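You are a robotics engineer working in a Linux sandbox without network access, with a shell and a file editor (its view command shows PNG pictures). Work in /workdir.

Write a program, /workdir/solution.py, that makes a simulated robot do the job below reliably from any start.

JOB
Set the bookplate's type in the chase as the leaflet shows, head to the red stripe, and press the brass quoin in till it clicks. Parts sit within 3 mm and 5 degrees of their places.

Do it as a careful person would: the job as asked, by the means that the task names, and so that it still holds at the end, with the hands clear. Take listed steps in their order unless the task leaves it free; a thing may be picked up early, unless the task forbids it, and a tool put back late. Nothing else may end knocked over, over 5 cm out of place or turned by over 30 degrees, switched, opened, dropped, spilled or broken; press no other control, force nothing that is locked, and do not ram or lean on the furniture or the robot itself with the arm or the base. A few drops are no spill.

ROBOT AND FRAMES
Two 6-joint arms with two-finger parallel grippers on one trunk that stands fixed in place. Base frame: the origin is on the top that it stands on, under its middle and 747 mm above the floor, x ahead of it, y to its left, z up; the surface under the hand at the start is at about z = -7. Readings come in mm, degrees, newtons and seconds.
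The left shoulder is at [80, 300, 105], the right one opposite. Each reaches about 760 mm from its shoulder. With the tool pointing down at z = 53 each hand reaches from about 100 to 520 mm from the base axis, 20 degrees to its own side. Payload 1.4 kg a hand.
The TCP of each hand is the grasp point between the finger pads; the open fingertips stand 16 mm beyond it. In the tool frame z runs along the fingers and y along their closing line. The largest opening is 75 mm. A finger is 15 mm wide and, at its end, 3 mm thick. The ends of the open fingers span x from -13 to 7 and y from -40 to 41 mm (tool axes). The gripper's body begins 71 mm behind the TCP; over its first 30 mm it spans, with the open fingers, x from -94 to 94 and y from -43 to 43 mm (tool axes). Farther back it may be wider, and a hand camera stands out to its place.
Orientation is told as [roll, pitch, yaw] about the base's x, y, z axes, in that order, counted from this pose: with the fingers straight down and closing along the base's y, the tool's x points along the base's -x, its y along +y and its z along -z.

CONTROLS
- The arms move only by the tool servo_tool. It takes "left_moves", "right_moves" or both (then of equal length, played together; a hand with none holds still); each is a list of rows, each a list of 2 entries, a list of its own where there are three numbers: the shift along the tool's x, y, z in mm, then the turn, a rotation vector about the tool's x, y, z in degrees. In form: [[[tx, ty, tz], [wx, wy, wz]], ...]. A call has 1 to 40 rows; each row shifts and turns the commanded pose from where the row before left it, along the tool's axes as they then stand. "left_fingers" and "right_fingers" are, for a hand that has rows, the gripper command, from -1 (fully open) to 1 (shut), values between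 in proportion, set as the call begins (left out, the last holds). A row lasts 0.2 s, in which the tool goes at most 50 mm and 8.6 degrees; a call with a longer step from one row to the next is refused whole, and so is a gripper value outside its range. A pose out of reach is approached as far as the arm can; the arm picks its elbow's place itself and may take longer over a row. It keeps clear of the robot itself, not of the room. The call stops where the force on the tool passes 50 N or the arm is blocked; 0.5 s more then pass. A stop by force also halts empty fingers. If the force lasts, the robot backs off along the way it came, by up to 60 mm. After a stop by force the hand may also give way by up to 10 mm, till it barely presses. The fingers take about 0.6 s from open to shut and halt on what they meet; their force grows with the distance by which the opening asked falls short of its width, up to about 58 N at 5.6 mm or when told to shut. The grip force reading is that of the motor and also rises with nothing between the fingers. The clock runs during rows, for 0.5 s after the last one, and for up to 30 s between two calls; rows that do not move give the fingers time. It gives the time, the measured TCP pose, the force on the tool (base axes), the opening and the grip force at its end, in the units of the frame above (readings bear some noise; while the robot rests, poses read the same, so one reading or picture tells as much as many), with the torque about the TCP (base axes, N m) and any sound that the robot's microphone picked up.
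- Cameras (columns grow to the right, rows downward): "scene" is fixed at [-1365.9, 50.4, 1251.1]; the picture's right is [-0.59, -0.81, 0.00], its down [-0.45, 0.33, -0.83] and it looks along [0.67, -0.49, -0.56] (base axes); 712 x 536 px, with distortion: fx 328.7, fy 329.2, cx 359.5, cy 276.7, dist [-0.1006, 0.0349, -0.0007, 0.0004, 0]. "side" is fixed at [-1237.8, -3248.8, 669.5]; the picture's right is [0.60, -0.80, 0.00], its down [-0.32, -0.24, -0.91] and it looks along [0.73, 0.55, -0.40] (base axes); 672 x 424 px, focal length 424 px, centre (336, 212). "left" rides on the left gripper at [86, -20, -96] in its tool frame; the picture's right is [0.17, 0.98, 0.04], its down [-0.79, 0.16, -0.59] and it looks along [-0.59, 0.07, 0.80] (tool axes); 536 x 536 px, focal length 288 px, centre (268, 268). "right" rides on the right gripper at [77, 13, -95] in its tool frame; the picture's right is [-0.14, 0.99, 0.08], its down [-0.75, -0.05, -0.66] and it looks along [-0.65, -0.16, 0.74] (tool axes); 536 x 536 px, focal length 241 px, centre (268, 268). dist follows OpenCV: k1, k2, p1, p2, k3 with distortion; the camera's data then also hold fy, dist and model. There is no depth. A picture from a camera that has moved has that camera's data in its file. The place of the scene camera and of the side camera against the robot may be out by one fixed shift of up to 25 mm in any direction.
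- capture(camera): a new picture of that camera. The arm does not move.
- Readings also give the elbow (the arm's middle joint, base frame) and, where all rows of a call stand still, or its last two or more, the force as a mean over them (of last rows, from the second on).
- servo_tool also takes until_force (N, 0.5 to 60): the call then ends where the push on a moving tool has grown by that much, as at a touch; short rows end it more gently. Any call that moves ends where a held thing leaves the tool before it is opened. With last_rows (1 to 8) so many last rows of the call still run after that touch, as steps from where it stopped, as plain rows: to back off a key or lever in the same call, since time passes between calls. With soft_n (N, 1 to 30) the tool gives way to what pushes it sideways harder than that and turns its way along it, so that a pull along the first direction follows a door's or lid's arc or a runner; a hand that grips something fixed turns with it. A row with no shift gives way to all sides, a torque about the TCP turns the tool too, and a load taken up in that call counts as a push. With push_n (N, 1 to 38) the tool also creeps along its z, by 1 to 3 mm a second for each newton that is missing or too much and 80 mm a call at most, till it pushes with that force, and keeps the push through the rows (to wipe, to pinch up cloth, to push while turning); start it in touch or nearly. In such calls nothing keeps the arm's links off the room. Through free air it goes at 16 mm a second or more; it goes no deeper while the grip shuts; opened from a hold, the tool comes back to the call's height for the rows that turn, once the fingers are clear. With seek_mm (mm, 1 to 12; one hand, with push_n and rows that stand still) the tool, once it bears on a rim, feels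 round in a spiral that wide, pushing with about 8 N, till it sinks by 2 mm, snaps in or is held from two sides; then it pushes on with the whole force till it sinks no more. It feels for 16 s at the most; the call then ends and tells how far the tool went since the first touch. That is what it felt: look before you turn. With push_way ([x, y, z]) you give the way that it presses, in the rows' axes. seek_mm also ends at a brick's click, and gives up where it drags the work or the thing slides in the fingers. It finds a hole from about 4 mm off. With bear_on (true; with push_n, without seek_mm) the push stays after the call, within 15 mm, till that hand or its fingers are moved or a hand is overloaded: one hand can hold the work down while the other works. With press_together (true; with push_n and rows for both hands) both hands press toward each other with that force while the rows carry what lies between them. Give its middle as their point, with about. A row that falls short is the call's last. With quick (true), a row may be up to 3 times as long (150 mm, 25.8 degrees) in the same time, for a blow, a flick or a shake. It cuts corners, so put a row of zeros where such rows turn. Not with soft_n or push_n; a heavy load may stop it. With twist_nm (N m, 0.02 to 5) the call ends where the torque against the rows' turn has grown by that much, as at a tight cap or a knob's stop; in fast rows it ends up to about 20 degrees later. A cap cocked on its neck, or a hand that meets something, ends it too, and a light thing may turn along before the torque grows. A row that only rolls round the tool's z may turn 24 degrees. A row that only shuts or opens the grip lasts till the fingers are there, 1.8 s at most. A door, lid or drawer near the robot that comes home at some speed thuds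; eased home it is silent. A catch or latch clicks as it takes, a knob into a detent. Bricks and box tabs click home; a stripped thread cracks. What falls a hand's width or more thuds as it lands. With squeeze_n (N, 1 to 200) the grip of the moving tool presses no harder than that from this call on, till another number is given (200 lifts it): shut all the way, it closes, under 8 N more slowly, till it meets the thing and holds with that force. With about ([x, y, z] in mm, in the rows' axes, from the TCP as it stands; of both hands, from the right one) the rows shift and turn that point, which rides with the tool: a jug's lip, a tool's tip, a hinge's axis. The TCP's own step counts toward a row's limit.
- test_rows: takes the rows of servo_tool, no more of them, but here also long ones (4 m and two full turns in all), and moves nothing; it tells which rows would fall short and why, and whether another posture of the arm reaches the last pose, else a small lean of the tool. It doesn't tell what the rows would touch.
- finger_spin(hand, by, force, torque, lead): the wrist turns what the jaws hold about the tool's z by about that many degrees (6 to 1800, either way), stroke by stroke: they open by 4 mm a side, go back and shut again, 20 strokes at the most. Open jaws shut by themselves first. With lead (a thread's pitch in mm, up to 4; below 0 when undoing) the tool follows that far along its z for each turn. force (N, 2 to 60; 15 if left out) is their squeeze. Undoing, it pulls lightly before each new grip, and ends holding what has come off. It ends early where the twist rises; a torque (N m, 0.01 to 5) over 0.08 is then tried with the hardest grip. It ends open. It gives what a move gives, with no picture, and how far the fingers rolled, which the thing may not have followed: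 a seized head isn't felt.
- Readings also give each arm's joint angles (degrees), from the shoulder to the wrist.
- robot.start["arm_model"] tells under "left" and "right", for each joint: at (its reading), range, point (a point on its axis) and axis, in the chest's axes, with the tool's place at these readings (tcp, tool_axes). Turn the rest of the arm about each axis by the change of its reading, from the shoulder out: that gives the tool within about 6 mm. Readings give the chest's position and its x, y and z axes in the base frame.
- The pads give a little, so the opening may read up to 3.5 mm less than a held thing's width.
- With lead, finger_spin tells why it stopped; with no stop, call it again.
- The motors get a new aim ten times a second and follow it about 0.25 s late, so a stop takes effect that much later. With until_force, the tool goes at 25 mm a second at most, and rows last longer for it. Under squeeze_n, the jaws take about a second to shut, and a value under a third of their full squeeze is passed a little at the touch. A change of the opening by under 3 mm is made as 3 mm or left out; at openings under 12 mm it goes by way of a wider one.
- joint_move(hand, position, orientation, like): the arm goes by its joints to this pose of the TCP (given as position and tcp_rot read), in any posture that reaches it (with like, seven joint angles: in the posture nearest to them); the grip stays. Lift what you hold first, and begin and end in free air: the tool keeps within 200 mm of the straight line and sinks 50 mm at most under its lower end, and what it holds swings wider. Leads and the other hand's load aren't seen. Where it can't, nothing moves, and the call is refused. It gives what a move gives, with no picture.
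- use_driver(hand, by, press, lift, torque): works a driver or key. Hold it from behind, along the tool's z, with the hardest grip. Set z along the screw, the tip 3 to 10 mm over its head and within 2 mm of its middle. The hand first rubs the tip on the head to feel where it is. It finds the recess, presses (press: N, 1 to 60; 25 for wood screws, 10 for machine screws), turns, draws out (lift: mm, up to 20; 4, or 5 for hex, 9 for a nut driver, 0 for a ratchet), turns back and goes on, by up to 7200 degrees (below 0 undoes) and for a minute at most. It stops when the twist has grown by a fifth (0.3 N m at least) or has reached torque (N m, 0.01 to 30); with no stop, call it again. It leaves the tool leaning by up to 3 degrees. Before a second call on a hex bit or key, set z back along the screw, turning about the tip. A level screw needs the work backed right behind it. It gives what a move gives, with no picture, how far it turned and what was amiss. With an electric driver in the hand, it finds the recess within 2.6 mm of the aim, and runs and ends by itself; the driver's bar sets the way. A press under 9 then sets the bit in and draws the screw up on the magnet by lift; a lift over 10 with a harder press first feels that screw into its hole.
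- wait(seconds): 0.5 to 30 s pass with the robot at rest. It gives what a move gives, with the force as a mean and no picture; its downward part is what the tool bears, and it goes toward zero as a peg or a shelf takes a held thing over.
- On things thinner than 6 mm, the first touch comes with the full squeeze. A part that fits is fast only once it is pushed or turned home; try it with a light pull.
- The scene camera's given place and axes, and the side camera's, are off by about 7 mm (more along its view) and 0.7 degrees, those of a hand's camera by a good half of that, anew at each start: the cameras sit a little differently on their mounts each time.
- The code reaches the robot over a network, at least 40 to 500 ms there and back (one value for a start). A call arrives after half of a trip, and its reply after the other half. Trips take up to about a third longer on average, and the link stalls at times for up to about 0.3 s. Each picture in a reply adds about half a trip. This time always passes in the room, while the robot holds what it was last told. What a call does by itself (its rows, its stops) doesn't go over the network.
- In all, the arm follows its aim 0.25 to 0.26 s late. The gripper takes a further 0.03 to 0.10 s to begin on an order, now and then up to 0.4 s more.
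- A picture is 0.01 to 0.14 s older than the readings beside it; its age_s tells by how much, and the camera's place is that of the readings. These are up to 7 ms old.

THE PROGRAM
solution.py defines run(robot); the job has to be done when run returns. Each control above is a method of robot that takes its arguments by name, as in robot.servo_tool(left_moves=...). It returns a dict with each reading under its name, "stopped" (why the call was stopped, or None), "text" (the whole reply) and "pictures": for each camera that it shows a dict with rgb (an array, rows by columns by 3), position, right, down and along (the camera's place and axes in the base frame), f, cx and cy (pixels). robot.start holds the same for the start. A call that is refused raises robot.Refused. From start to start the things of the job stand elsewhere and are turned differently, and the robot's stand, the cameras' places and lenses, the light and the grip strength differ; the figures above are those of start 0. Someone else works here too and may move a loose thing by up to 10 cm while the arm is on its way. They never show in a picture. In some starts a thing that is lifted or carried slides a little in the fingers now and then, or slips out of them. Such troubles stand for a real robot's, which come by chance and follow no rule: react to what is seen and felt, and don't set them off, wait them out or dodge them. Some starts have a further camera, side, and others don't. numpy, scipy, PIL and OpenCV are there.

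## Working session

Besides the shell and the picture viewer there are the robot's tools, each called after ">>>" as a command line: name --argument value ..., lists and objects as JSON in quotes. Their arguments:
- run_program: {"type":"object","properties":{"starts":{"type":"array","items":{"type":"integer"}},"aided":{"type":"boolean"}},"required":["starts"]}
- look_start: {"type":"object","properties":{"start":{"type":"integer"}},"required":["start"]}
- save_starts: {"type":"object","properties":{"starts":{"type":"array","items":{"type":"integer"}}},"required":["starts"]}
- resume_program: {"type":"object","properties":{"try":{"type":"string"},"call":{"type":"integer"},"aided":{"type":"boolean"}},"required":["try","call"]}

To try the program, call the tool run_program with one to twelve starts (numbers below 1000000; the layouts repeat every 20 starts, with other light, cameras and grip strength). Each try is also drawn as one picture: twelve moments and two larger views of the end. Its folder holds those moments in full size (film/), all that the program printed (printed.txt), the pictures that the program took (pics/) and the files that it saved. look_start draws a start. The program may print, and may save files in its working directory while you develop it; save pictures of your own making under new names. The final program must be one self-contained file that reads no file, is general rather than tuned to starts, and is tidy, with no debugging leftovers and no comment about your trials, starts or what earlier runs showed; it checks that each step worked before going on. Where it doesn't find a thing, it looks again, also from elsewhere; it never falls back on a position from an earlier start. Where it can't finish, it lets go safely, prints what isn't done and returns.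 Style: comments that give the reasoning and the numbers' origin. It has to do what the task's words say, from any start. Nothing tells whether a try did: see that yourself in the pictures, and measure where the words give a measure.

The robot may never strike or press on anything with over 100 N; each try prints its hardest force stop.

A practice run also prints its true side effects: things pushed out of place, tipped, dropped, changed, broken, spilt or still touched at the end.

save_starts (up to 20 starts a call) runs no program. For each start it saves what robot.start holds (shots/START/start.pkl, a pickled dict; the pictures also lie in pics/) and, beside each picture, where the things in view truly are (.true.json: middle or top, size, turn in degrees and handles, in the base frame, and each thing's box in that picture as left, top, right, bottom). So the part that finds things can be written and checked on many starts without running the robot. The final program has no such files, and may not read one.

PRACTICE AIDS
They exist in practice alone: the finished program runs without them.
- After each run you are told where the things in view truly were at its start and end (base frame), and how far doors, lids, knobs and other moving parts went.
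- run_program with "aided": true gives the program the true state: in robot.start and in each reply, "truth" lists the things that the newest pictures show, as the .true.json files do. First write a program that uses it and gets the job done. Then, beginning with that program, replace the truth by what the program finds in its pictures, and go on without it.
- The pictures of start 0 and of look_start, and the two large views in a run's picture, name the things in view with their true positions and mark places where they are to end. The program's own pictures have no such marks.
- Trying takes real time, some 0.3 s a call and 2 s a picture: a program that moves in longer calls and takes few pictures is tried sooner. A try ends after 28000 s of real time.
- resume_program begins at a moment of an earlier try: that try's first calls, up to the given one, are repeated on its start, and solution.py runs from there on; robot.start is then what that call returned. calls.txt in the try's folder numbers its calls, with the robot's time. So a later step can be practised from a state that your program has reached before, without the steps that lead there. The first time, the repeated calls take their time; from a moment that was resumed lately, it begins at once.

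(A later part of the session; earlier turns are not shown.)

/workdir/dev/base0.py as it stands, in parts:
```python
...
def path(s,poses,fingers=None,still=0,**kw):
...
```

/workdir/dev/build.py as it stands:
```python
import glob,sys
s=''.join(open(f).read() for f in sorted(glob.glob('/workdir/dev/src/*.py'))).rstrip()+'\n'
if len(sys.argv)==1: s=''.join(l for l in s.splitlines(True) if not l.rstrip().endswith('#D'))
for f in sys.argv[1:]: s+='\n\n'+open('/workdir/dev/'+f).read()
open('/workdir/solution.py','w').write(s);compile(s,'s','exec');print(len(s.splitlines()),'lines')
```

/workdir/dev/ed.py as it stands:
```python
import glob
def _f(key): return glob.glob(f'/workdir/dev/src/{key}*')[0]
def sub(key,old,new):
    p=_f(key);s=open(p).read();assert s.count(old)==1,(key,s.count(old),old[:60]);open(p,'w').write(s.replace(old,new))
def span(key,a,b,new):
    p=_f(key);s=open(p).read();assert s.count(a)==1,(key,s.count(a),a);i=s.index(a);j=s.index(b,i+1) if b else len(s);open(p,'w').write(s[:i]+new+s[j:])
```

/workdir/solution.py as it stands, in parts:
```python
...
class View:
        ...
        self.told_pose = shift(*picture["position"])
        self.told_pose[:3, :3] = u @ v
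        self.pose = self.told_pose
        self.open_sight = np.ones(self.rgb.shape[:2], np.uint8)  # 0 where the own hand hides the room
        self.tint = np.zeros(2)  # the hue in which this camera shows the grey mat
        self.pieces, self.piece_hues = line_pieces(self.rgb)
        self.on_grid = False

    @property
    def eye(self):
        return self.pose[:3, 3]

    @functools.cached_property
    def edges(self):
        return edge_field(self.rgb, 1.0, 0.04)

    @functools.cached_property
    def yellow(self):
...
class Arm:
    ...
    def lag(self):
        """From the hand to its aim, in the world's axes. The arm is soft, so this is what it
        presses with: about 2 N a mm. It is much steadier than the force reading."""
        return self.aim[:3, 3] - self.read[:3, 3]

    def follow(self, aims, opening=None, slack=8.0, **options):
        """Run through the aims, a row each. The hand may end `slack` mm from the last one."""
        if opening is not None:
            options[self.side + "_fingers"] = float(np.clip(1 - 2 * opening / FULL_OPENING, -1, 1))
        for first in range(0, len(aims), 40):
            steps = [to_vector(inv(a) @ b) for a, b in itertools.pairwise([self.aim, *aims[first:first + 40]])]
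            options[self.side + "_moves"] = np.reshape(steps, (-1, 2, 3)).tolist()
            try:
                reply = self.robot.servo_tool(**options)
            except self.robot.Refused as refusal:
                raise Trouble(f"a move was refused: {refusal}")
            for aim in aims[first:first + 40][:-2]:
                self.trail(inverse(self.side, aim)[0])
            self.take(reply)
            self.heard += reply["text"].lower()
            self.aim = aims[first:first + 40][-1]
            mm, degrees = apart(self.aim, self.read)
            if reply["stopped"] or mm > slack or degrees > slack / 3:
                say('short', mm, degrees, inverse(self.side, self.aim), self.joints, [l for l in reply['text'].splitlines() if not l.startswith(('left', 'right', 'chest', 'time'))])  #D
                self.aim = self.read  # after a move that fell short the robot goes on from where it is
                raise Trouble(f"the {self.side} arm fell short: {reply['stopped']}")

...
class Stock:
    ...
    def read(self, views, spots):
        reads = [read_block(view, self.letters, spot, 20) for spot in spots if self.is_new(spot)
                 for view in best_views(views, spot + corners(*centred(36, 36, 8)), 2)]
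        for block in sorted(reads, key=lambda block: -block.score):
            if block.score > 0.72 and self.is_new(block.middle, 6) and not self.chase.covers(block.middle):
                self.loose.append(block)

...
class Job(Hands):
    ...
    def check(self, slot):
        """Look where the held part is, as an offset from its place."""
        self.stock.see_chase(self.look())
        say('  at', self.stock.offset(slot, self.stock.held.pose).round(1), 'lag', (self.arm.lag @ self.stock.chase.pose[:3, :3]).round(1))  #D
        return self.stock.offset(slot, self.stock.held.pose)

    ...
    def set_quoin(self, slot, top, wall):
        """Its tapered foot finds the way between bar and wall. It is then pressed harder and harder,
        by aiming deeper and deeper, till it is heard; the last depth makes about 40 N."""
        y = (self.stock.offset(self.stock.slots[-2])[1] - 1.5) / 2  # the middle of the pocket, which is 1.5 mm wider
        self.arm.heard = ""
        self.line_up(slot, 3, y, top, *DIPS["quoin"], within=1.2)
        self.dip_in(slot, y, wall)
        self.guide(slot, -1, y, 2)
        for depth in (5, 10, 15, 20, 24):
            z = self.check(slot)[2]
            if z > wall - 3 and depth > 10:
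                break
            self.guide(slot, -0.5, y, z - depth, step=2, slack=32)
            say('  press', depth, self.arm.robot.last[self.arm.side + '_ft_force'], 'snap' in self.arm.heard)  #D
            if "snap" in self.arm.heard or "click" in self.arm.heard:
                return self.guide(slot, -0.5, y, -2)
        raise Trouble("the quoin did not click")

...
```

```bash
cd /workdir && cat > /tmp/e1.py <<'EOF'
import sys; sys.path.insert(0,'/workdir/dev')
from ed import *
span('50','    @property\n    def lag(self):','    def follow(','    lag = property(lambda self: self.aim[:3, 3] - self.read[:3, 3])  #D\n')
sub('90','''by aiming deeper and deeper, till it is heard; the last depth makes about 40 N."""''','''by aiming deeper and deeper, till it is heard. The soft arm makes nearly 2 N of each mm, so 40 N at most."""''')
sub('90','''            z = self.check(slot)[2]
            if z > wall - 3 and depth > 10:
                break
''','''            _, _, z, _, tilt, _ = self.check(slot)
            if depth > 10 and (z > wall - 3 or (z > 3 and abs(tilt) > 5)):
                break  # it rides on an edge, and more force would not help
''')
EOF
python3 /tmp/e1.py && python3 dev/build.py && awk 'length>125{print FILENAME": "FNR": "length}' solution.py; grep -n "#D\|say(\|keep(\|Spy\|traceback" solution.py | head; python3 -m pyflakes solution.py 2>&1 | head
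```

```text
2408 lines
solution.py: 1271: 126
solution.py: 1454: 128
solution.py: 1493: 127
python3.13: No module named pyflakes
```

```bash
cd /workdir && sed -n 70,570p solution.py
```

```text
def from_vector(vector):
    """Pose from a shift (3 numbers) and a rotation vector (3 numbers)."""
    pose = shift(*vector[:3])
    pose[:3, :3] = cv2.Rodrigues(np.radians(np.asarray(vector[3:6], float)))[0]
    return pose


def to_vector(pose):
    return np.r_[pose[:3, 3], Rotation.from_matrix(pose[:3, :3]).as_rotvec(degrees=True)]


inv = np.linalg.inv


def norm(vectors):
    return np.linalg.norm(vectors, axis=-1)


def carry(pose, points):
    """Points given in the pose's own axes, expressed in its parent's."""
    return np.asarray(points, float) @ pose[:3, :3].T + pose[:3, 3]


def carry_each(poses, points):
    return points @ poses[:, :3, :3].transpose(0, 2, 1) + poses[:, None, :3, 3]


def yaw_of(pose):
    return np.degrees(np.arctan2(pose[1, 0], pose[0, 0]))


def wrap(value, period=360.0):
    return (value + period / 2) % period - period / 2


def apart(a, b):
    """Distance and angle between two poses."""
    step = to_vector(inv(a) @ b)
    return norm(step[:3]), norm(step[3:])


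def between(a, b, mm, degrees):
    """Poses along the straight way from a to b (without a), in steps no longer than given."""
    step = to_vector(inv(a) @ b)
    count = int(max(1, np.ceil(norm(step[:3]) / mm), np.ceil(norm(step[3:]) / degrees)))
    return [a @ from_vector(step * (i + 1) / count) for i in range(count)]


# ======================================================================================
# Kinematics. The lengths are those of robot.start["arm_model"] with the upper arm
# upright, the forearm level and the tool down. Both arms use the same signs here.
# ======================================================================================

SIDE = {"left": 1, "right": -1}
TOOL_DOWN = np.diag([-1.0, 1.0, -1.0, 1.0])
SHOULDER_OUT, UPPER_ARM, FOREARM, WRIST_LINK = 20.0, 264.0, (245.0, 0.0, 60.0), 74.0
WRIST_TO_TCP = (-44.0, 0.0, -166.3)
# The ranges of arm_model, less a degree; the first joint never needs to face backward.
JOINT_RANGE = np.array([[-135, 135], [-87, 117], [15, 174], [-87, 87], [-87, 87], [-117, 117]], float)


def foot_of(side):
    return np.array([60.0, 300.0 * SIDE[side], 105.0])


def link_poses(side, joints):
    """Frames at shoulder, elbow, both wrist joints and TCP, for one or many postures."""
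    q = np.moveaxis(np.asarray(joints, float), -1, 0)
    shoulder = shift(*foot_of(side)) @ turn(2, q[0]) @ shift(SHOULDER_OUT) @ turn(1, q[1])
    elbow = shoulder @ shift(z=UPPER_ARM) @ turn(1, q[2] - 90)
    pitch = elbow @ shift(*FOREARM) @ turn(1, q[3] - 90)
    wrist = pitch @ shift(z=-WRIST_LINK) @ turn(0, q[4])
    return shoulder, elbow, pitch, wrist, wrist @ turn(2, q[5]) @ shift(*WRIST_TO_TCP) @ TOOL_DOWN


def forward(side, joints):
    return link_poses(side, joints)[-1]


def inverse(side, pose):
    """The elbow-up posture for one or many TCP poses. Where the arm is too short it comes
    out stretched straight, which is beyond the elbow's range."""
    hand = pose @ TOOL_DOWN
    wrist = (hand @ inv(shift(*WRIST_TO_TCP)))[..., :3, 3] - foot_of(side)
    swing = np.arctan2(wrist[..., 1], wrist[..., 0])
    rest = turn(2, -np.degrees(swing)) @ hand
    lean = np.arctan2(rest[..., 0, 2], rest[..., 2, 2])
    tilt = np.arcsin(np.clip(-rest[..., 1, 2], -1, 1))
    spin = np.arctan2(rest[..., 1, 0], rest[..., 1, 1])
    out = norm(wrist[..., :2]) - SHOULDER_OUT + WRIST_LINK * np.sin(lean)
    up = wrist[..., 2] + WRIST_LINK * np.cos(lean)
    fore = norm(FOREARM)
    span = np.clip(np.hypot(out, up), 20, UPPER_ARM + fore - 0.01)
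    shoulder = np.arctan2(out, up) - np.arccos((UPPER_ARM**2 + span**2 - fore**2) / (2 * UPPER_ARM * span))
    elbow = np.arccos((span**2 - UPPER_ARM**2 - fore**2) / (2 * UPPER_ARM * fore)) + np.arctan2(FOREARM[2], FOREARM[0])
    return np.degrees(np.stack([swing, shoulder, elbow, lean - shoulder - elbow + np.pi, tilt, spin], -1))


def joint_room(joints):
    """Degrees left to the nearest joint limit; below zero out of reach."""
    return np.minimum(joints - JOINT_RANGE[:, 0], JOINT_RANGE[:, 1] - joints).min(-1)


def gravity_torque(side, joints):
    """Weight's torque (N m) on joints 2 to 5. The masses are rough: the calibration
    fits a factor to each torque."""
    frames = link_poses(side, joints)
    at = [frame[..., :3, 3] for frame in frames[:4]]
    hand = at[3] - 70 * frames[3][..., :3, 2]
    lumps = [(1.3, (at[0] + at[1]) / 2), (1.0, (at[1] + at[2]) / 2), (0.9, at[3]), (0.8, hand)]
    torques = []
    for joint in range(4):
        axis = frames[joint][..., :3, 1 if joint < 3 else 0]
        lever = sum(mass * (centre - at[joint]) for mass, centre in lumps[joint:])
        torques.append((lever[..., 0] * axis[..., 1] - lever[..., 1] * axis[..., 0]) * 0.00981)
    return np.stack(torques, -1)


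# ======================================================================================
# Pictures, and the cutting mat's grid as a measuring target
# ======================================================================================

# The grey mat is ruled in 13 by 19 cells over 680 by 960 mm (measured against the arms' travel).
GRID_PITCH = np.array([680 / 13, 960 / 19])
GRID_HEIGHT = 0.6  # things stand this much lower than the ruling seems to lie


class View:
    """One picture. `pose` is the camera's (x right, y down, z along) in the world."""

    def __init__(self, picture):
        self.rgb = np.ascontiguousarray(picture["rgb"], np.uint8)
        self.focal = float(picture["f"])
        self.centre = np.array([picture["cx"], picture["cy"]], float) - 0.5  # counted in pixel middles
        self.size = np.array(self.rgb.shape[1::-1])
        u, _, v = np.linalg.svd(np.c_[picture["right"], picture["down"], picture["along"]])
        self.told_pose = shift(*picture["position"])
        self.told_pose[:3, :3] = u @ v
        self.pose = self.told_pose
        self.open_sight = np.ones(self.rgb.shape[:2], np.uint8)  # 0 where the own hand hides the room
        self.tint = np.zeros(2)  # the hue in which this camera shows the grey mat
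        self.pieces, self.piece_hues = line_pieces(self.rgb)
        self.on_grid = False

    @property
    def eye(self):
        return self.pose[:3, 3]

    def edges(self):
        return edge_field(self.rgb, 1.0, 0.04)

    def yellow(self):
        """High on bare wood and low on both the black and the red ink, even where that gleams."""
        return self.rgb @ np.float32([0, 1, -0.5])

    def project(self, points):
        local = (np.asarray(points, float) - self.eye) @ self.pose[:3, :3]
        return local[..., :2] / np.maximum(local[..., 2:], 1.0) * self.focal + self.centre

    def rays(self, pixels):
        """Directions in the camera's own axes."""
        slope = (np.asarray(pixels, float) - self.centre) / self.focal
        return np.concatenate([slope, np.ones(slope.shape[:-1] + (1,))], -1)

    def shows(self, points, border=3):
        """Which points lie inside the picture and are not behind the own hand."""
        pixels = self.project(points)
        inside = ((pixels > border) & (pixels < self.size - 1 - border)).all(-1)
        index = np.clip(np.round(pixels), 0, self.size - 1).astype(int)
        return inside & (self.open_sight[index[..., 1], index[..., 0]] > 0)


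def sample(image, pixels):
    """Image values at an array (rows, columns, 2) of pixel positions."""
    where = np.clip(pixels, -1e4, 1e4).astype(np.float32)
    return cv2.remap(image, where, None, cv2.INTER_LINEAR, borderMode=cv2.BORDER_REPLICATE)


def hue(rgb):
    """Red against green and green against blue, as logarithms: these hardly change with the light."""
    levels = np.log(np.float32(rgb) + 12)
    return levels[..., :2] - levels[..., 1:]


def ridge_points(rgb):
    """Pixels on thin light lines with the same ground to either side: mask, exact places, normals."""
    grey = cv2.GaussianBlur(np.log(rgb.mean(2, dtype=np.float32) + 20), (0, 0), 1.1)
    first, second = np.float32([[-0.5, 0, 0.5]]), np.float32([[1, -2, 1]])
    gx, gy, xx, yy = (cv2.filter2D(grey, -1, k) for k in (first, first.T, second, second.T))
    xy = cv2.filter2D(gx, -1, first.T)
    a, b = (cv2.GaussianBlur(v, (0, 0), 1.0) for v in (yy - xx, -2 * xy))
    angle = 0.5 * np.arctan2(b, a)
    nx, ny = np.cos(angle), np.sin(angle)
    bend = -(xx * nx * nx + 2 * xy * nx * ny + yy * ny * ny)
    to_crest = (gx * nx + gy * ny) / np.maximum(bend, 1e-6)
    pixels, normal = np.dstack(np.indices(grey.shape)[::-1]), np.dstack([nx, ny])
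    one, other = sample(grey, pixels - 3.5 * normal), sample(grey, pixels + 3.5 * normal)
    rise = grey - np.maximum(one, other)
    # The thresholds lie just over the grain; the lines are 3 to 20 % lighter than the mat.
    mask = ((bend > 0.003) & (abs(to_crest) < 0.7) & (rise > 0.012)
            & (abs(one - other) < 0.03 + 0.5 * rise) & (np.hypot(a, b) > 0.0015))
    mask[:4] = mask[-4:] = mask[:, :4] = mask[:, -4:] = False
    return mask, pixels + to_crest[..., None] * normal, angle


def line_pieces(rgb):
    """Straight pieces of thin light lines, as (count, 2 ends, 2) pixels, and their hues."""
    mask, places, angle = ridge_points(rgb)
    runs = []
    for direction in np.arange(8) * np.pi / 8:
        alike = mask & (np.cos(2 * (angle - direction)) > 0.72)
        _, labels, stats, _ = cv2.connectedComponentsWithStats(alike.astype(np.uint8))
        for label in 1 + np.nonzero(stats[1:, 4] >= 12)[0]:
            x, y, w, h = stats[label, :4]
            rows, columns = np.nonzero(labels[y:y + h, x:x + w] == label)
            runs.append((rows + y, columns + x))
    used = np.zeros(mask.shape, bool)
    pieces, colours = [], []
    for run in sorted(runs, key=lambda r: -len(r[0])):
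        if used[run].mean() > 0.3:
            continue
        middle = places[run].mean(0)
        spread, axes = np.linalg.eigh(np.cov((places[run] - middle).T))
        half = np.sqrt(3 * spread[1]) * axes[:, 1]
        if spread[0] < 0.35**2 and norm(half) > 5.5:
            used[run] = True
            pieces.append([middle - half, middle + half])
            colours.append(rgb[run].mean(0))
    return np.reshape(pieces, (-1, 2, 2)), hue(np.reshape(colours, (-1, 3)))


def steep_pieces(view, pose):
    """Rays to the ends of the grey line pieces that the camera looks down on, and their lengths.
    (The green mat next door has a ruling of its own, and wood has a grain.)"""
    rays = view.rays(view.pieces)
    steep = ((rays @ pose[2, :3]) / norm(rays)).max(1, initial=-1) < -0.35
    steep &= norm((view.piece_hues - view.tint) / [0.12, 0.25]) < 1
    steep &= view.open_sight[tuple(np.round(view.pieces.mean(1)).astype(int).T[::-1])] > 0
    return rays[steep], norm(view.pieces[steep, 0] - view.pieces[steep, 1])


def search_grid(view, guess):
    """A first camera pose in the grid's axes, from a guess that may be 8 degrees and a
    fifth of the height out. It holds but for quarter turns and whole cells; of those it
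    takes the nearest to the guess."""
    rays, length = steep_pieces(view, guess)
    if len(rays) < 8:
        return None
    planes = np.cross(rays[:, 0], rays[:, 1])
    planes /= norm(planes)[:, None]
    # With the right tilt all lines run along two directions that are square to each other.
    best = (0.0, guess)
    for a, b in itertools.product(np.arange(-8.0, 8.1), repeat=2):
        tilted = from_vector([0, 0, 0, a, b, 0]) @ guess
        heading = np.degrees(np.arctan2(planes @ tilted[1, :3], planes @ tilted[0, :3]))
        votes = np.exp(-(wrap(heading[:, None] - heading, 90) / 1.2) ** 2) @ length
        if votes.max() > best[0]:
            best = (votes.max(), turn(2, -wrap(heading[votes.argmax()], 90)) @ tilted)
    normals = planes @ best[1][:3, :3].T
    family, each = (abs(normals[:, 1]) > abs(normals[:, 0])).astype(int), np.arange(len(rays))
    fair = abs(normals[each, 1 - family]) < 0.04

    def askew(vector):
        return ((normals @ from_vector(np.r_[0, 0, 0, vector])[:3, :3].T)[each, 1 - family] * length)[fair]

    fix = least_squares(lambda v: np.r_[askew(v), 0.1 * v], np.zeros(3), loss="cauchy", f_scale=0.3).x
    pose = from_vector(np.r_[0, 0, 0, fix]) @ best[1]
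    # At the right height the lines repeat with the pitch; their phase gives the position.
    world = rays @ pose[:3, :3].T
    slope = (world[each, :, family] / -world[..., 2]).mean(1)
    heights = guess[2, 3] * np.arange(0.8, 1.2, 0.002)
    waves = np.array([(length * fair * (family == k)) @ np.exp(2j * np.pi * np.outer(slope, heights) / GRID_PITCH[k])
                      for k in (0, 1)])
    peak = abs(waves).sum(0).argmax()
    phase = -np.angle(waves[:, peak]) / (2 * np.pi) * GRID_PITCH
    pose[:3, 3] = *(guess[:2, 3] + wrap(phase - guess[:2, 3], GRID_PITCH)), heights[peak]
    return pose


def refine_on_grid(view, start, trust):
    """Camera pose in the grid's axes from a start within a few mm, and the length of the
    lines that bear it out (pixels, in the poorer direction). `trust` is the start's
    spread (mm, degrees); it decides where the lines leave something open."""
    rays, length = steep_pieces(view, start)
    if len(rays) < 6:
        return start, 0.0
    each, pose = np.arange(len(rays)), start
    stiffness = 1 / np.repeat(trust, 3) ** 2
    for scale in (6.0, 3.0, 1.5, 0.8, 0.4, 0.3, 0.3):  # pixels; narrowing sheds the strays
        world = rays @ pose[:3, :3].T
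        ends = pose[:2, 3] + world[..., :2] * (pose[2, 3] / -world[..., 2:])
        family = abs(ends[:, 0] - ends[:, 1]).argmin(1)
        line = np.round(ends[each, :, family].mean(1) / GRID_PITCH[family]) * GRID_PITCH[family]
        # Each line spans a plane with the eye; a piece's ends should lie in it.
        plane = np.zeros((len(rays), 3))
        plane[each, family], plane[:, 2] = pose[2, 3], line - pose[family, 3]
        pixels = (view.focal / norm(plane @ pose[:3, :2]))[:, None]
        miss = (world * plane[:, None]).sum(2) * pixels
        by_shift = np.zeros(world.shape)
        by_shift[each, :, family], by_shift[..., 2] = -world[..., 2], world[each, :, family]
        slopes = np.concatenate([by_shift, np.radians(np.cross(world, plane[:, None]))], 2) * pixels[..., None]
        # A piece of 30 pixels is placed to about 0.2 pixels.
        weight = length / 30 / (1 + (miss**2).max(1) / scale**2) ** 2 / max(0.2, scale / 3) ** 2
        moved = np.r_[pose[:3, 3] - start[:3, 3], to_vector(pose @ inv(start))[3:]]
        step = np.linalg.solve(np.einsum("n,nki,nkj->ij", weight, slopes, slopes) + np.diag(stiffness),
                               -np.einsum("n,nki,nk->i", weight, slopes, miss) - stiffness * moved)
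        pose = shift(*pose[:3, 3]) @ from_vector(step) @ shift(*-pose[:3, 3]) @ pose
    good = abs(miss).max(1) < 0.7
    return pose, min(length[good & (family == k)].sum() for k in (0, 1))


# ======================================================================================
# Wire models and how they are fitted to a picture's edges
# ======================================================================================

class Shape:
    """Edges cut into short pieces, with the solid boxes that can hide them.

    A row of `pieces` holds five vectors: middle, half length, the normals of the two faces
    that meet there (seen if one of them is), and the way to the darker side (zero: unknown).
    """

    def __init__(self):
        self.pieces = np.zeros((0, 5, 3))
        self.boxes = np.zeros((0, 2, 3))

    def line(self, a, b, faces=((0, 0, 1), (0, 0, 1)), dark=(0, 0, 0), step=4.0):
        a, b = np.array(a, float), np.array(b, float)
        count = max(1, round(norm(b - a) / step))
        rows = np.zeros((count, 5, 3))
        rows[:, 0] = a + np.outer((np.arange(count) + 0.5) / count, b - a)
        rows[:, 1:] = (b - a) / count / 2, *faces, dark
        self.pieces = np.concatenate([self.pieces, rows])
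        return self

    def solid(self, low, high):
        self.boxes = np.concatenate([self.boxes, [[low, high]]])
        return self

    def box(self, low, high, step=4.0):
        ends, unit = np.array([low, high], float), np.eye(3)
        for along, (m, n) in itertools.product(range(3), itertools.product((0, 1), repeat=2)):
            i, j = (along + 1) % 3, (along + 2) % 3
            edge = ends.copy()
            edge[:, i], edge[:, j] = ends[m, i], ends[n, j]
            self.line(*edge, faces=(unit[i] * (2 * m - 1), unit[j] * (2 * n - 1)), step=step)
        return self.solid(low, high)

    def scaled(self, factor):
        other = Shape()
        other.pieces, other.boxes = self.pieces.copy(), self.boxes * factor
        other.pieces[:, :2] *= factor
        return other


def hidden_by(boxes, pose, points, eye):
    """Which points the boxes (in `pose`) hide from the eye. The boxes are shrunk by 0.2 mm
    so that they do not hide their own edges."""
    back = inv(pose)
    start = carry(back, points)[:, None]
    way = carry(back, eye) - start + 1e-9
    one, other = (boxes[:, 0] + 0.2 - start) / way, (boxes[:, 1] - 0.2 - start) / way
    enters, leaves = np.minimum(one, other).max(2), np.maximum(one, other).min(2)
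    return ((enters < leaves) & (leaves > 0) & (enters < 1)).any(1)


def visible_pieces(view, shape, pose, others=()):
    """The shape's pieces that this view shows; `others` are (shape, pose) that may hide them."""
    sight = carry(inv(pose), view.eye) - shape.pieces[:, 0]
    facing = np.einsum("nfk,nk->nf", shape.pieces[:, 2:4], sight) / norm(sight)[:, None]
    pieces = shape.pieces[facing.max(1) > 0.08]
    points = carry(pose, pieces[:, 0])
    seen = view.shows(points)
    for solid, place in ((shape, pose), *others):
        seen &= ~hidden_by(solid.boxes, place, points, view.eye)
    return pieces[seen]


def edge_candidates(view, pieces, pose, reach):
    """Across each piece, the four clearest edges within `reach` pixels.
    Gives the pieces' pixels, their normals, the edges' offsets and their clearness (0 to 1)."""
    middle = view.project(carry(pose, pieces[:, 0]))
    half = view.project(carry(pose, pieces[:, 0] + pieces[:, 1])) - middle
    normal = half[:, ::-1] * [1, -1] / np.maximum(norm(half), 1e-6)[:, None]
    across, along = np.arange(-reach - 2, reach + 2.1, 0.5), np.linspace(-0.8, 0.8, 5)
    spots = (middle[:, None, None] + along[:, None, None] * half[:, None, None]
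             + across[:, None] * normal[:, None, None])
    profile = sample(view.rgb, spots.reshape(len(pieces), -1, 2)).reshape(len(pieces), 5, -1, 3).mean(1)
    slope = 2 * ndimage.gaussian_filter1d(profile, 1.3, axis=1, order=1, mode="nearest")
    steepness = norm(slope) / np.sqrt(3)
    darker = np.sign(((view.project(carry(pose, pieces[:, 0] + pieces[:, 4])) - middle) * normal).sum(1))
    contrast = steepness / (profile.mean(2) + 25)
    # A slope of 1.5 % a pixel stands clear of the grain. Sharpening leaves weaker false
    # edges two pixels beside a strong one; the second factor takes those down.
    clear = contrast**2 / (contrast**2 + 0.015**2)
    clear *= (steepness / (ndimage.maximum_filter1d(steepness, 11, axis=1) + 1e-6)) ** 2
    clear *= slope.sum(2) * darker[:, None] <= 0
    before, here, after = steepness[:, :-2], steepness[:, 1:-1], steepness[:, 2:]
    clear = clear[:, 1:-1] * ((here > before) & (here >= after))
    offset = across[1:-1] + 0.25 * np.clip((after - before) / np.maximum(2 * here - before - after, 1e-6), -1, 1)
    best = np.argsort(-clear, axis=1)[:, :4]
    return middle, normal, np.take_along_axis(offset, best, 1), np.take_along_axis(clear, best, 1)


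class Fit:
    """A fitted pose and size factor, the share of the edge pieces that found an edge, and their number."""

    def __init__(self, pose, size, score, count):
        self.pose, self.size, self.score, self.count = pose, size, score, count


def fit_edges(views, shape, guess, spread, reach=4.0, others=()):
    """Fit a shape's pose to the edges in one or more views.

    `spread` tells how far the guess may be out: shifts and turns in the shape's own axes,
    then the size (0.01 is 1 %). Each piece is drawn to all edges near it, the more the
    nearer, within a window that narrows; so a wrong edge beside the right one does no harm.
    """
    spread = np.maximum(np.asarray(spread, float), 1e-5)
    state, score, count = np.zeros(7), 0.0, 0

    def posed(vector):
        return guess @ from_vector(vector) @ np.diag([1 + vector[6]] * 3 + [1])

    for window in (reach, min(reach, 2.0)):
        pose, found = posed(state), []
        for view in views:
            pieces = visible_pieces(view, shape, pose, others)
            if len(pieces):
                middle, normal, offset, clear = edge_candidates(view, pieces, pose, window)
                slopes = [((view.project(carry(posed(state + 1e-3 * unit), pieces[:, 0])) - middle) * normal).sum(1)
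                          for unit in np.eye(7)]
                found.append((np.transpose(slopes) * 1e3, offset, clear))
        if not found:
            return Fit(guess, 1.0, 0.0, 0)
        slopes, offset, clear = (np.concatenate(column) for column in zip(*found))
        step = np.zeros(7)
        for width in np.geomspace(0.6 * window, 0.45, 12):
            pull = clear * np.exp(-0.5 * ((offset - (slopes @ step)[:, None]) / width) ** 2)
            pull /= (pull.sum(1, keepdims=True) + 0.25) * width**2  # 0.25: the odds that the edge is not there
            step = np.linalg.solve((slopes.T * pull.sum(1)) @ slopes + np.diag(spread**-2.0),
                                   slopes.T @ (pull * offset).sum(1) - state / spread**2)
        state = state + step
        hits = (clear * np.exp(-0.5 * ((offset - (slopes @ step)[:, None]) / 0.7) ** 2)).max(1)
        score, count = hits.mean(), len(hits)
    return Fit(guess @ from_vector(state), 1 + state[6], score, count)


def edge_field(rgb, blur, knee):
    """Edges as vectors of twice their normal's angle, so that light-to-dark and dark-to-light
    add up. Their length levels off at 1 beyond a slope of `knee` (share of the brightness a pixel)."""
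    levels = cv2.GaussianBlur(np.log(rgb.astype(np.float32) + 20), (0, 0), blur)
    gx, gy = cv2.Sobel(levels, -1, 1, 0) / 8, cv2.Sobel(levels, -1, 0, 1) / 8
    xx, yy, xy = (gx * gx).mean(2), (gy * gy).mean(2), (gx * gy).mean(2)
    return np.dstack([xx - yy, 2 * xy]) / np.sqrt((xx + yy + 1e-9) * (xx + yy + knee**2))[..., None]


def search_edges(views, shape, guess, spans, others=()):
    """Of the poses round a guess, the one whose edges match the views best. `spans` tells how far
    to go each way: shifts (in steps of 1 mm) and turns (of 1.5 mm at the shape's ends), in its own axes."""
    shown = [(view, pieces) for view in views if len(pieces := visible_pieces(view, shape, guess, others)) > 5]
    steps = np.repeat([1.0, np.degrees(1.5 / abs(shape.pieces[:, 0]).max())], 3)
    ticks = [np.arange(-n, n + 1) * step for n, step in zip(np.ceil(spans / steps), steps)]
    shifts = np.array(list(itertools.product(*ticks[:3]))) @ guess[:3, :3].T
    best = (0.0, guess)
    for turns in itertools.product(*ticks[3:]):
        pose = guess @ from_vector((0, 0, 0) + turns)
        match = -0.05 * norm(shifts)  # where the edges leave it open, stay near the guess
        for view, pieces in shown:
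            points = carry(pose, pieces[:, 0])
            along = view.project(points + pieces[:, 1] @ pose[:3, :3].T) - view.project(points)
            twice = 2 * np.arctan2(along[:, 0], -along[:, 1])
            found = sample(view.edges, view.project(points + shifts[:, None]))
            match += (found * np.c_[np.cos(twice), np.sin(twice)]).sum((1, 2))
        if match.max() > best[0]:
            best = (match.max(), shift(*shifts[match.argmax()]) @ pose)
    return best[1]


def edge_match(views, fields, pieces, poses):
    """For each of many poses: how well those pieces that face the views run along their edge fields."""
    points, halves, *normals = pieces[:, :4].swapaxes(0, 1)[:, None] @ poses[:, :3, :3].swapaxes(1, 2)
    points += poses[:, None, :3, 3]
    total, count = 0.0, len(pieces) / 2
    for view, field in zip(views, fields):
        seen = view.shows(points) & ((normals * (view.eye - points)).sum(3).max(0) > 0)
        pixels = view.project(points)
        across = (view.project(points + halves) - pixels) @ [1j, -1]
        total += ((sample(field, pixels) @ [1, -1j] * np.exp(2j * np.angle(across))).real * seen).sum(1)
        count += seen.sum(1)
    return total / count


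# ======================================================================================
# The hand as its own camera sees it
# ======================================================================================

# A finger's outline, traced in pictures of the hand and scaled by touching the mat: tool x,
# distance outward from half the opening, tool z. It runs from the far edge round the tip
```

```bash
cd /workdir && sed -n 570,715p solution.py
```

```text
# distance outward from half the opening, tool z. It runs from the far edge round the tip
# and up the back.
TIP = 16.0
FINGER = np.array([[-42.9, 1.5, -29.2], [-6.4, -0.1, 13.4], [5.5, 0.2, TIP], [6.4, 2.8, TIP],
                   [6.9, 7.7, -12.6], [6.8, 24.5, -52.2], [6.8, 25.5, -62.2]])
FULL_OPENING = 75.0


def on_finger(points, which, opening):
    return (np.asarray(points, float) + [0, opening / 2, 0]) * [1, which, 1]


def find_mount(views, told_mount):
    """Where the camera truly sits on the hand. Its given place is some mm out, so it is
    shifted till the fingers' outline lies on the edges that stay put through all the views."""
    still_edges = np.median([edge_field(view.rgb, 0.8, 0.08) for view in views], axis=0)
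    outline = Shape()
    for which in (-1, 1):
        for a, b in itertools.pairwise(on_finger(FINGER, which, FULL_OPENING)):
            outline.line(a, b, step=1.5)
    camera = copy.copy(views[0])
    camera.pose = told_mount
    for span, blur in ((10.0, 1.5), (1.2, 0.6)):
        points = outline.pieces[:, 0]
        along = camera.project(points + outline.pieces[:, 1]) - camera.project(points)
        twice = 2 * np.arctan2(along[:, 0], -along[:, 1])
        steps = np.linspace(-span, span, 31)
        shifts = np.array(list(itertools.product(steps, steps, 1.8 * steps))) @ told_mount[:3, :3].T
        found = sample(cv2.GaussianBlur(still_edges, (0, 0), blur), camera.project(points - shifts[:, None]))
        agreement = (found * np.c_[np.cos(twice), np.sin(twice)]).sum((1, 2))
        camera.pose = shift(*shifts[agreement.argmax()]) @ camera.pose
    return camera.pose


def sight_past_hand(view, mount, opening):
    """Mask of the pixels that neither the fingers nor the gripper's body cover."""
    lower = np.r_[FINGER[1:5], [[-28, 0, -12], [-28, 7, -12], [7, 0, -12]]]
    upper = np.r_[FINGER[4:], lower[-3:], [FINGER[0], [7, 2, -62], [-74, 2, -62], [-74, 25, -62]]]
    solids = [on_finger(part, which, opening) for part in (lower, upper) for which in (-1, 1)]
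    half = max(52, opening / 2 + 26)
    solids.append(list(itertools.product((8, -94), (-half, half), (-63, -103))))
    solids.append(list(itertools.product((-10, -80), (-35, 35), (-100, -150))))
    mask = np.ones(view.rgb.shape[:2], np.uint8)
    for solid in solids:
        pixels = view.project(carry(view.pose @ inv(mount), solid))
        cv2.fillConvexPoly(mask, cv2.convexHull(np.round(pixels).astype(np.int32)), 0)
    return cv2.erode(mask, np.ones((5, 5), np.uint8))


# ======================================================================================
# What the arms' readings truly mean
# ======================================================================================

class ArmModel:
    """Turns joint readings into the hand's true pose. It is fitted to all the places at
    which the hand's camera has located itself on the mat."""

    # How far each unknown may be from zero: the foot's place, the zeros of the six joints, the
    # give of joints 2 to 5 (degrees per N m), the play of joints 4 and 5, the fingers' seat.
    SPREAD = np.array([10.0] * 3 + [3] * 6 + [0.3, 0.3, 1, 1] + [0.4] * 2 + [1.5] * 3 + [0.25] * 2)
    # What the fitted model leaves unexplained, in mm and degrees; mostly play in the wrist.
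    SCATTER = np.array([1.0, 1.0, 0.6, 0.3, 0.3, 0.2])

    def __init__(self, side):
        self.side = side
        self.values = np.zeros(len(self.SPREAD))
        self.joints, self.poses = [], []

    def pose(self, joints, values=None):
        values = self.values if values is None else values
        torque = gravity_torque(self.side, joints)
        true = np.add(joints, values[3:9])
        true[..., 1:5] += values[9:13] * torque
        true[..., 3:5] += values[13:15] * np.tanh(torque[..., 2:] / 0.2)
        return shift(*values[:3]) @ forward(self.side, true) @ from_vector(np.r_[values[15:], 0])

    def posture(self, pose):
        """Joint readings at which the hand truly has this pose (or these poses)."""
        aim = pose
        for _ in range(4):
            aim = aim @ inv(self.pose(inverse(self.side, aim))) @ pose
        return inverse(self.side, aim)

    def misses(self, values, joints, poses):
        """Shifts and turns, in the world's axes, from the model's poses to measured ones."""
        own = self.pose(joints, values)
        turns = Rotation.from_matrix(poses[:, :3, :3] @ own[:, :3, :3].transpose(0, 2, 1))
        return np.c_[poses[:, :3, 3] - own[:, :3, 3], turns.as_rotvec(degrees=True)]

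    def cost(self, values, misses):
        """Residuals for least squares; the arcsinh keeps a stray view from weighing much."""
        return np.r_[np.arcsinh(misses / self.SCATTER).ravel(), values / self.SPREAD]

    def learn(self, joints, poses, rounds=3):
        self.joints += joints
        self.poses += poses
        joints, poses = np.array(self.joints), np.array(self.poses)
        self.values = least_squares(lambda values: self.cost(values, self.misses(values, joints, poses)),
                                    self.values, x_scale=self.SPREAD, max_nfev=rounds).x


def count_cells(model, views, mount):
    """Each view tells its place on the grid only within a cell. This finds the whole cells that
    make one arm's views agree with its readings. It gives the grid's pose as this arm has
    it and the views that agree, and leaves their poses in the grid's axes."""
    located = []
    for view in views:
        start = search_grid(view, view.pose)
        if start is not None:
            pose, support = refine_on_grid(view, start, trust=(10, 2))
            if support > GRID_SUPPORT:
                located.append((view, pose, yaw_of(view.pose @ inv(pose))))
    if len(located) < 3:
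        raise Trouble("the mat's grid cannot be made out")
    views, cameras, yaws = zip(*located)
    joints, hands = np.array([view.joints for view in views]), np.array(cameras) @ inv(mount)

    def in_cells(unknown):
        grid = turn(2, unknown[2]) @ shift(*unknown[:2])
        misses = model.misses(unknown[3:], joints, grid @ hands)
        return misses[:, :2] @ grid[:2, :2] / GRID_PITCH, misses[:, 2:]

    def cost(unknown, sideways):
        cells, rest = in_cells(unknown)
        # The grid's pose stands in for the foot's x, y and turn, so those are held at zero.
        return np.r_[model.cost(unknown[3:], np.c_[sideways * wrap(cells, 1) * GRID_PITCH, rest]),
                     unknown[[3, 4, 6]] * 10, unknown[:2] / 1e3]

    # Heights and angles first: they are not ambiguous, and they take out most of the error.
    unknown = least_squares(cost, np.r_[0, 0, np.median(yaws), model.values], args=(0,)).x
    unknown[:2] -= np.angle(np.exp(2j * np.pi * in_cells(unknown)[0]).sum(0)) / (2 * np.pi) * GRID_PITCH
    unknown = least_squares(cost, unknown, args=(1,)).x
    agreeing = []
    for view, camera, cells, rest in zip(views, cameras, *in_cells(unknown)):
        if norm(np.r_[wrap(cells, 1) * GRID_PITCH, rest[0]]) < 6 and norm(rest[1:]) < 2:
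            view.pose = shift(*-np.round(cells) * GRID_PITCH) @ camera
            agreeing.append(view)
    return turn(2, unknown[2]) @ shift(*unknown[:2]), agreeing


# ======================================================================================
# Moving an arm and looking through its camera
# ======================================================================================

GRID_SUPPORT = 150  # pixels of line, each way, that make a view's place certain
SWING_PLAY = 0.165  # degrees by which the arm trails its first motor, either way; no weight takes up that play
```

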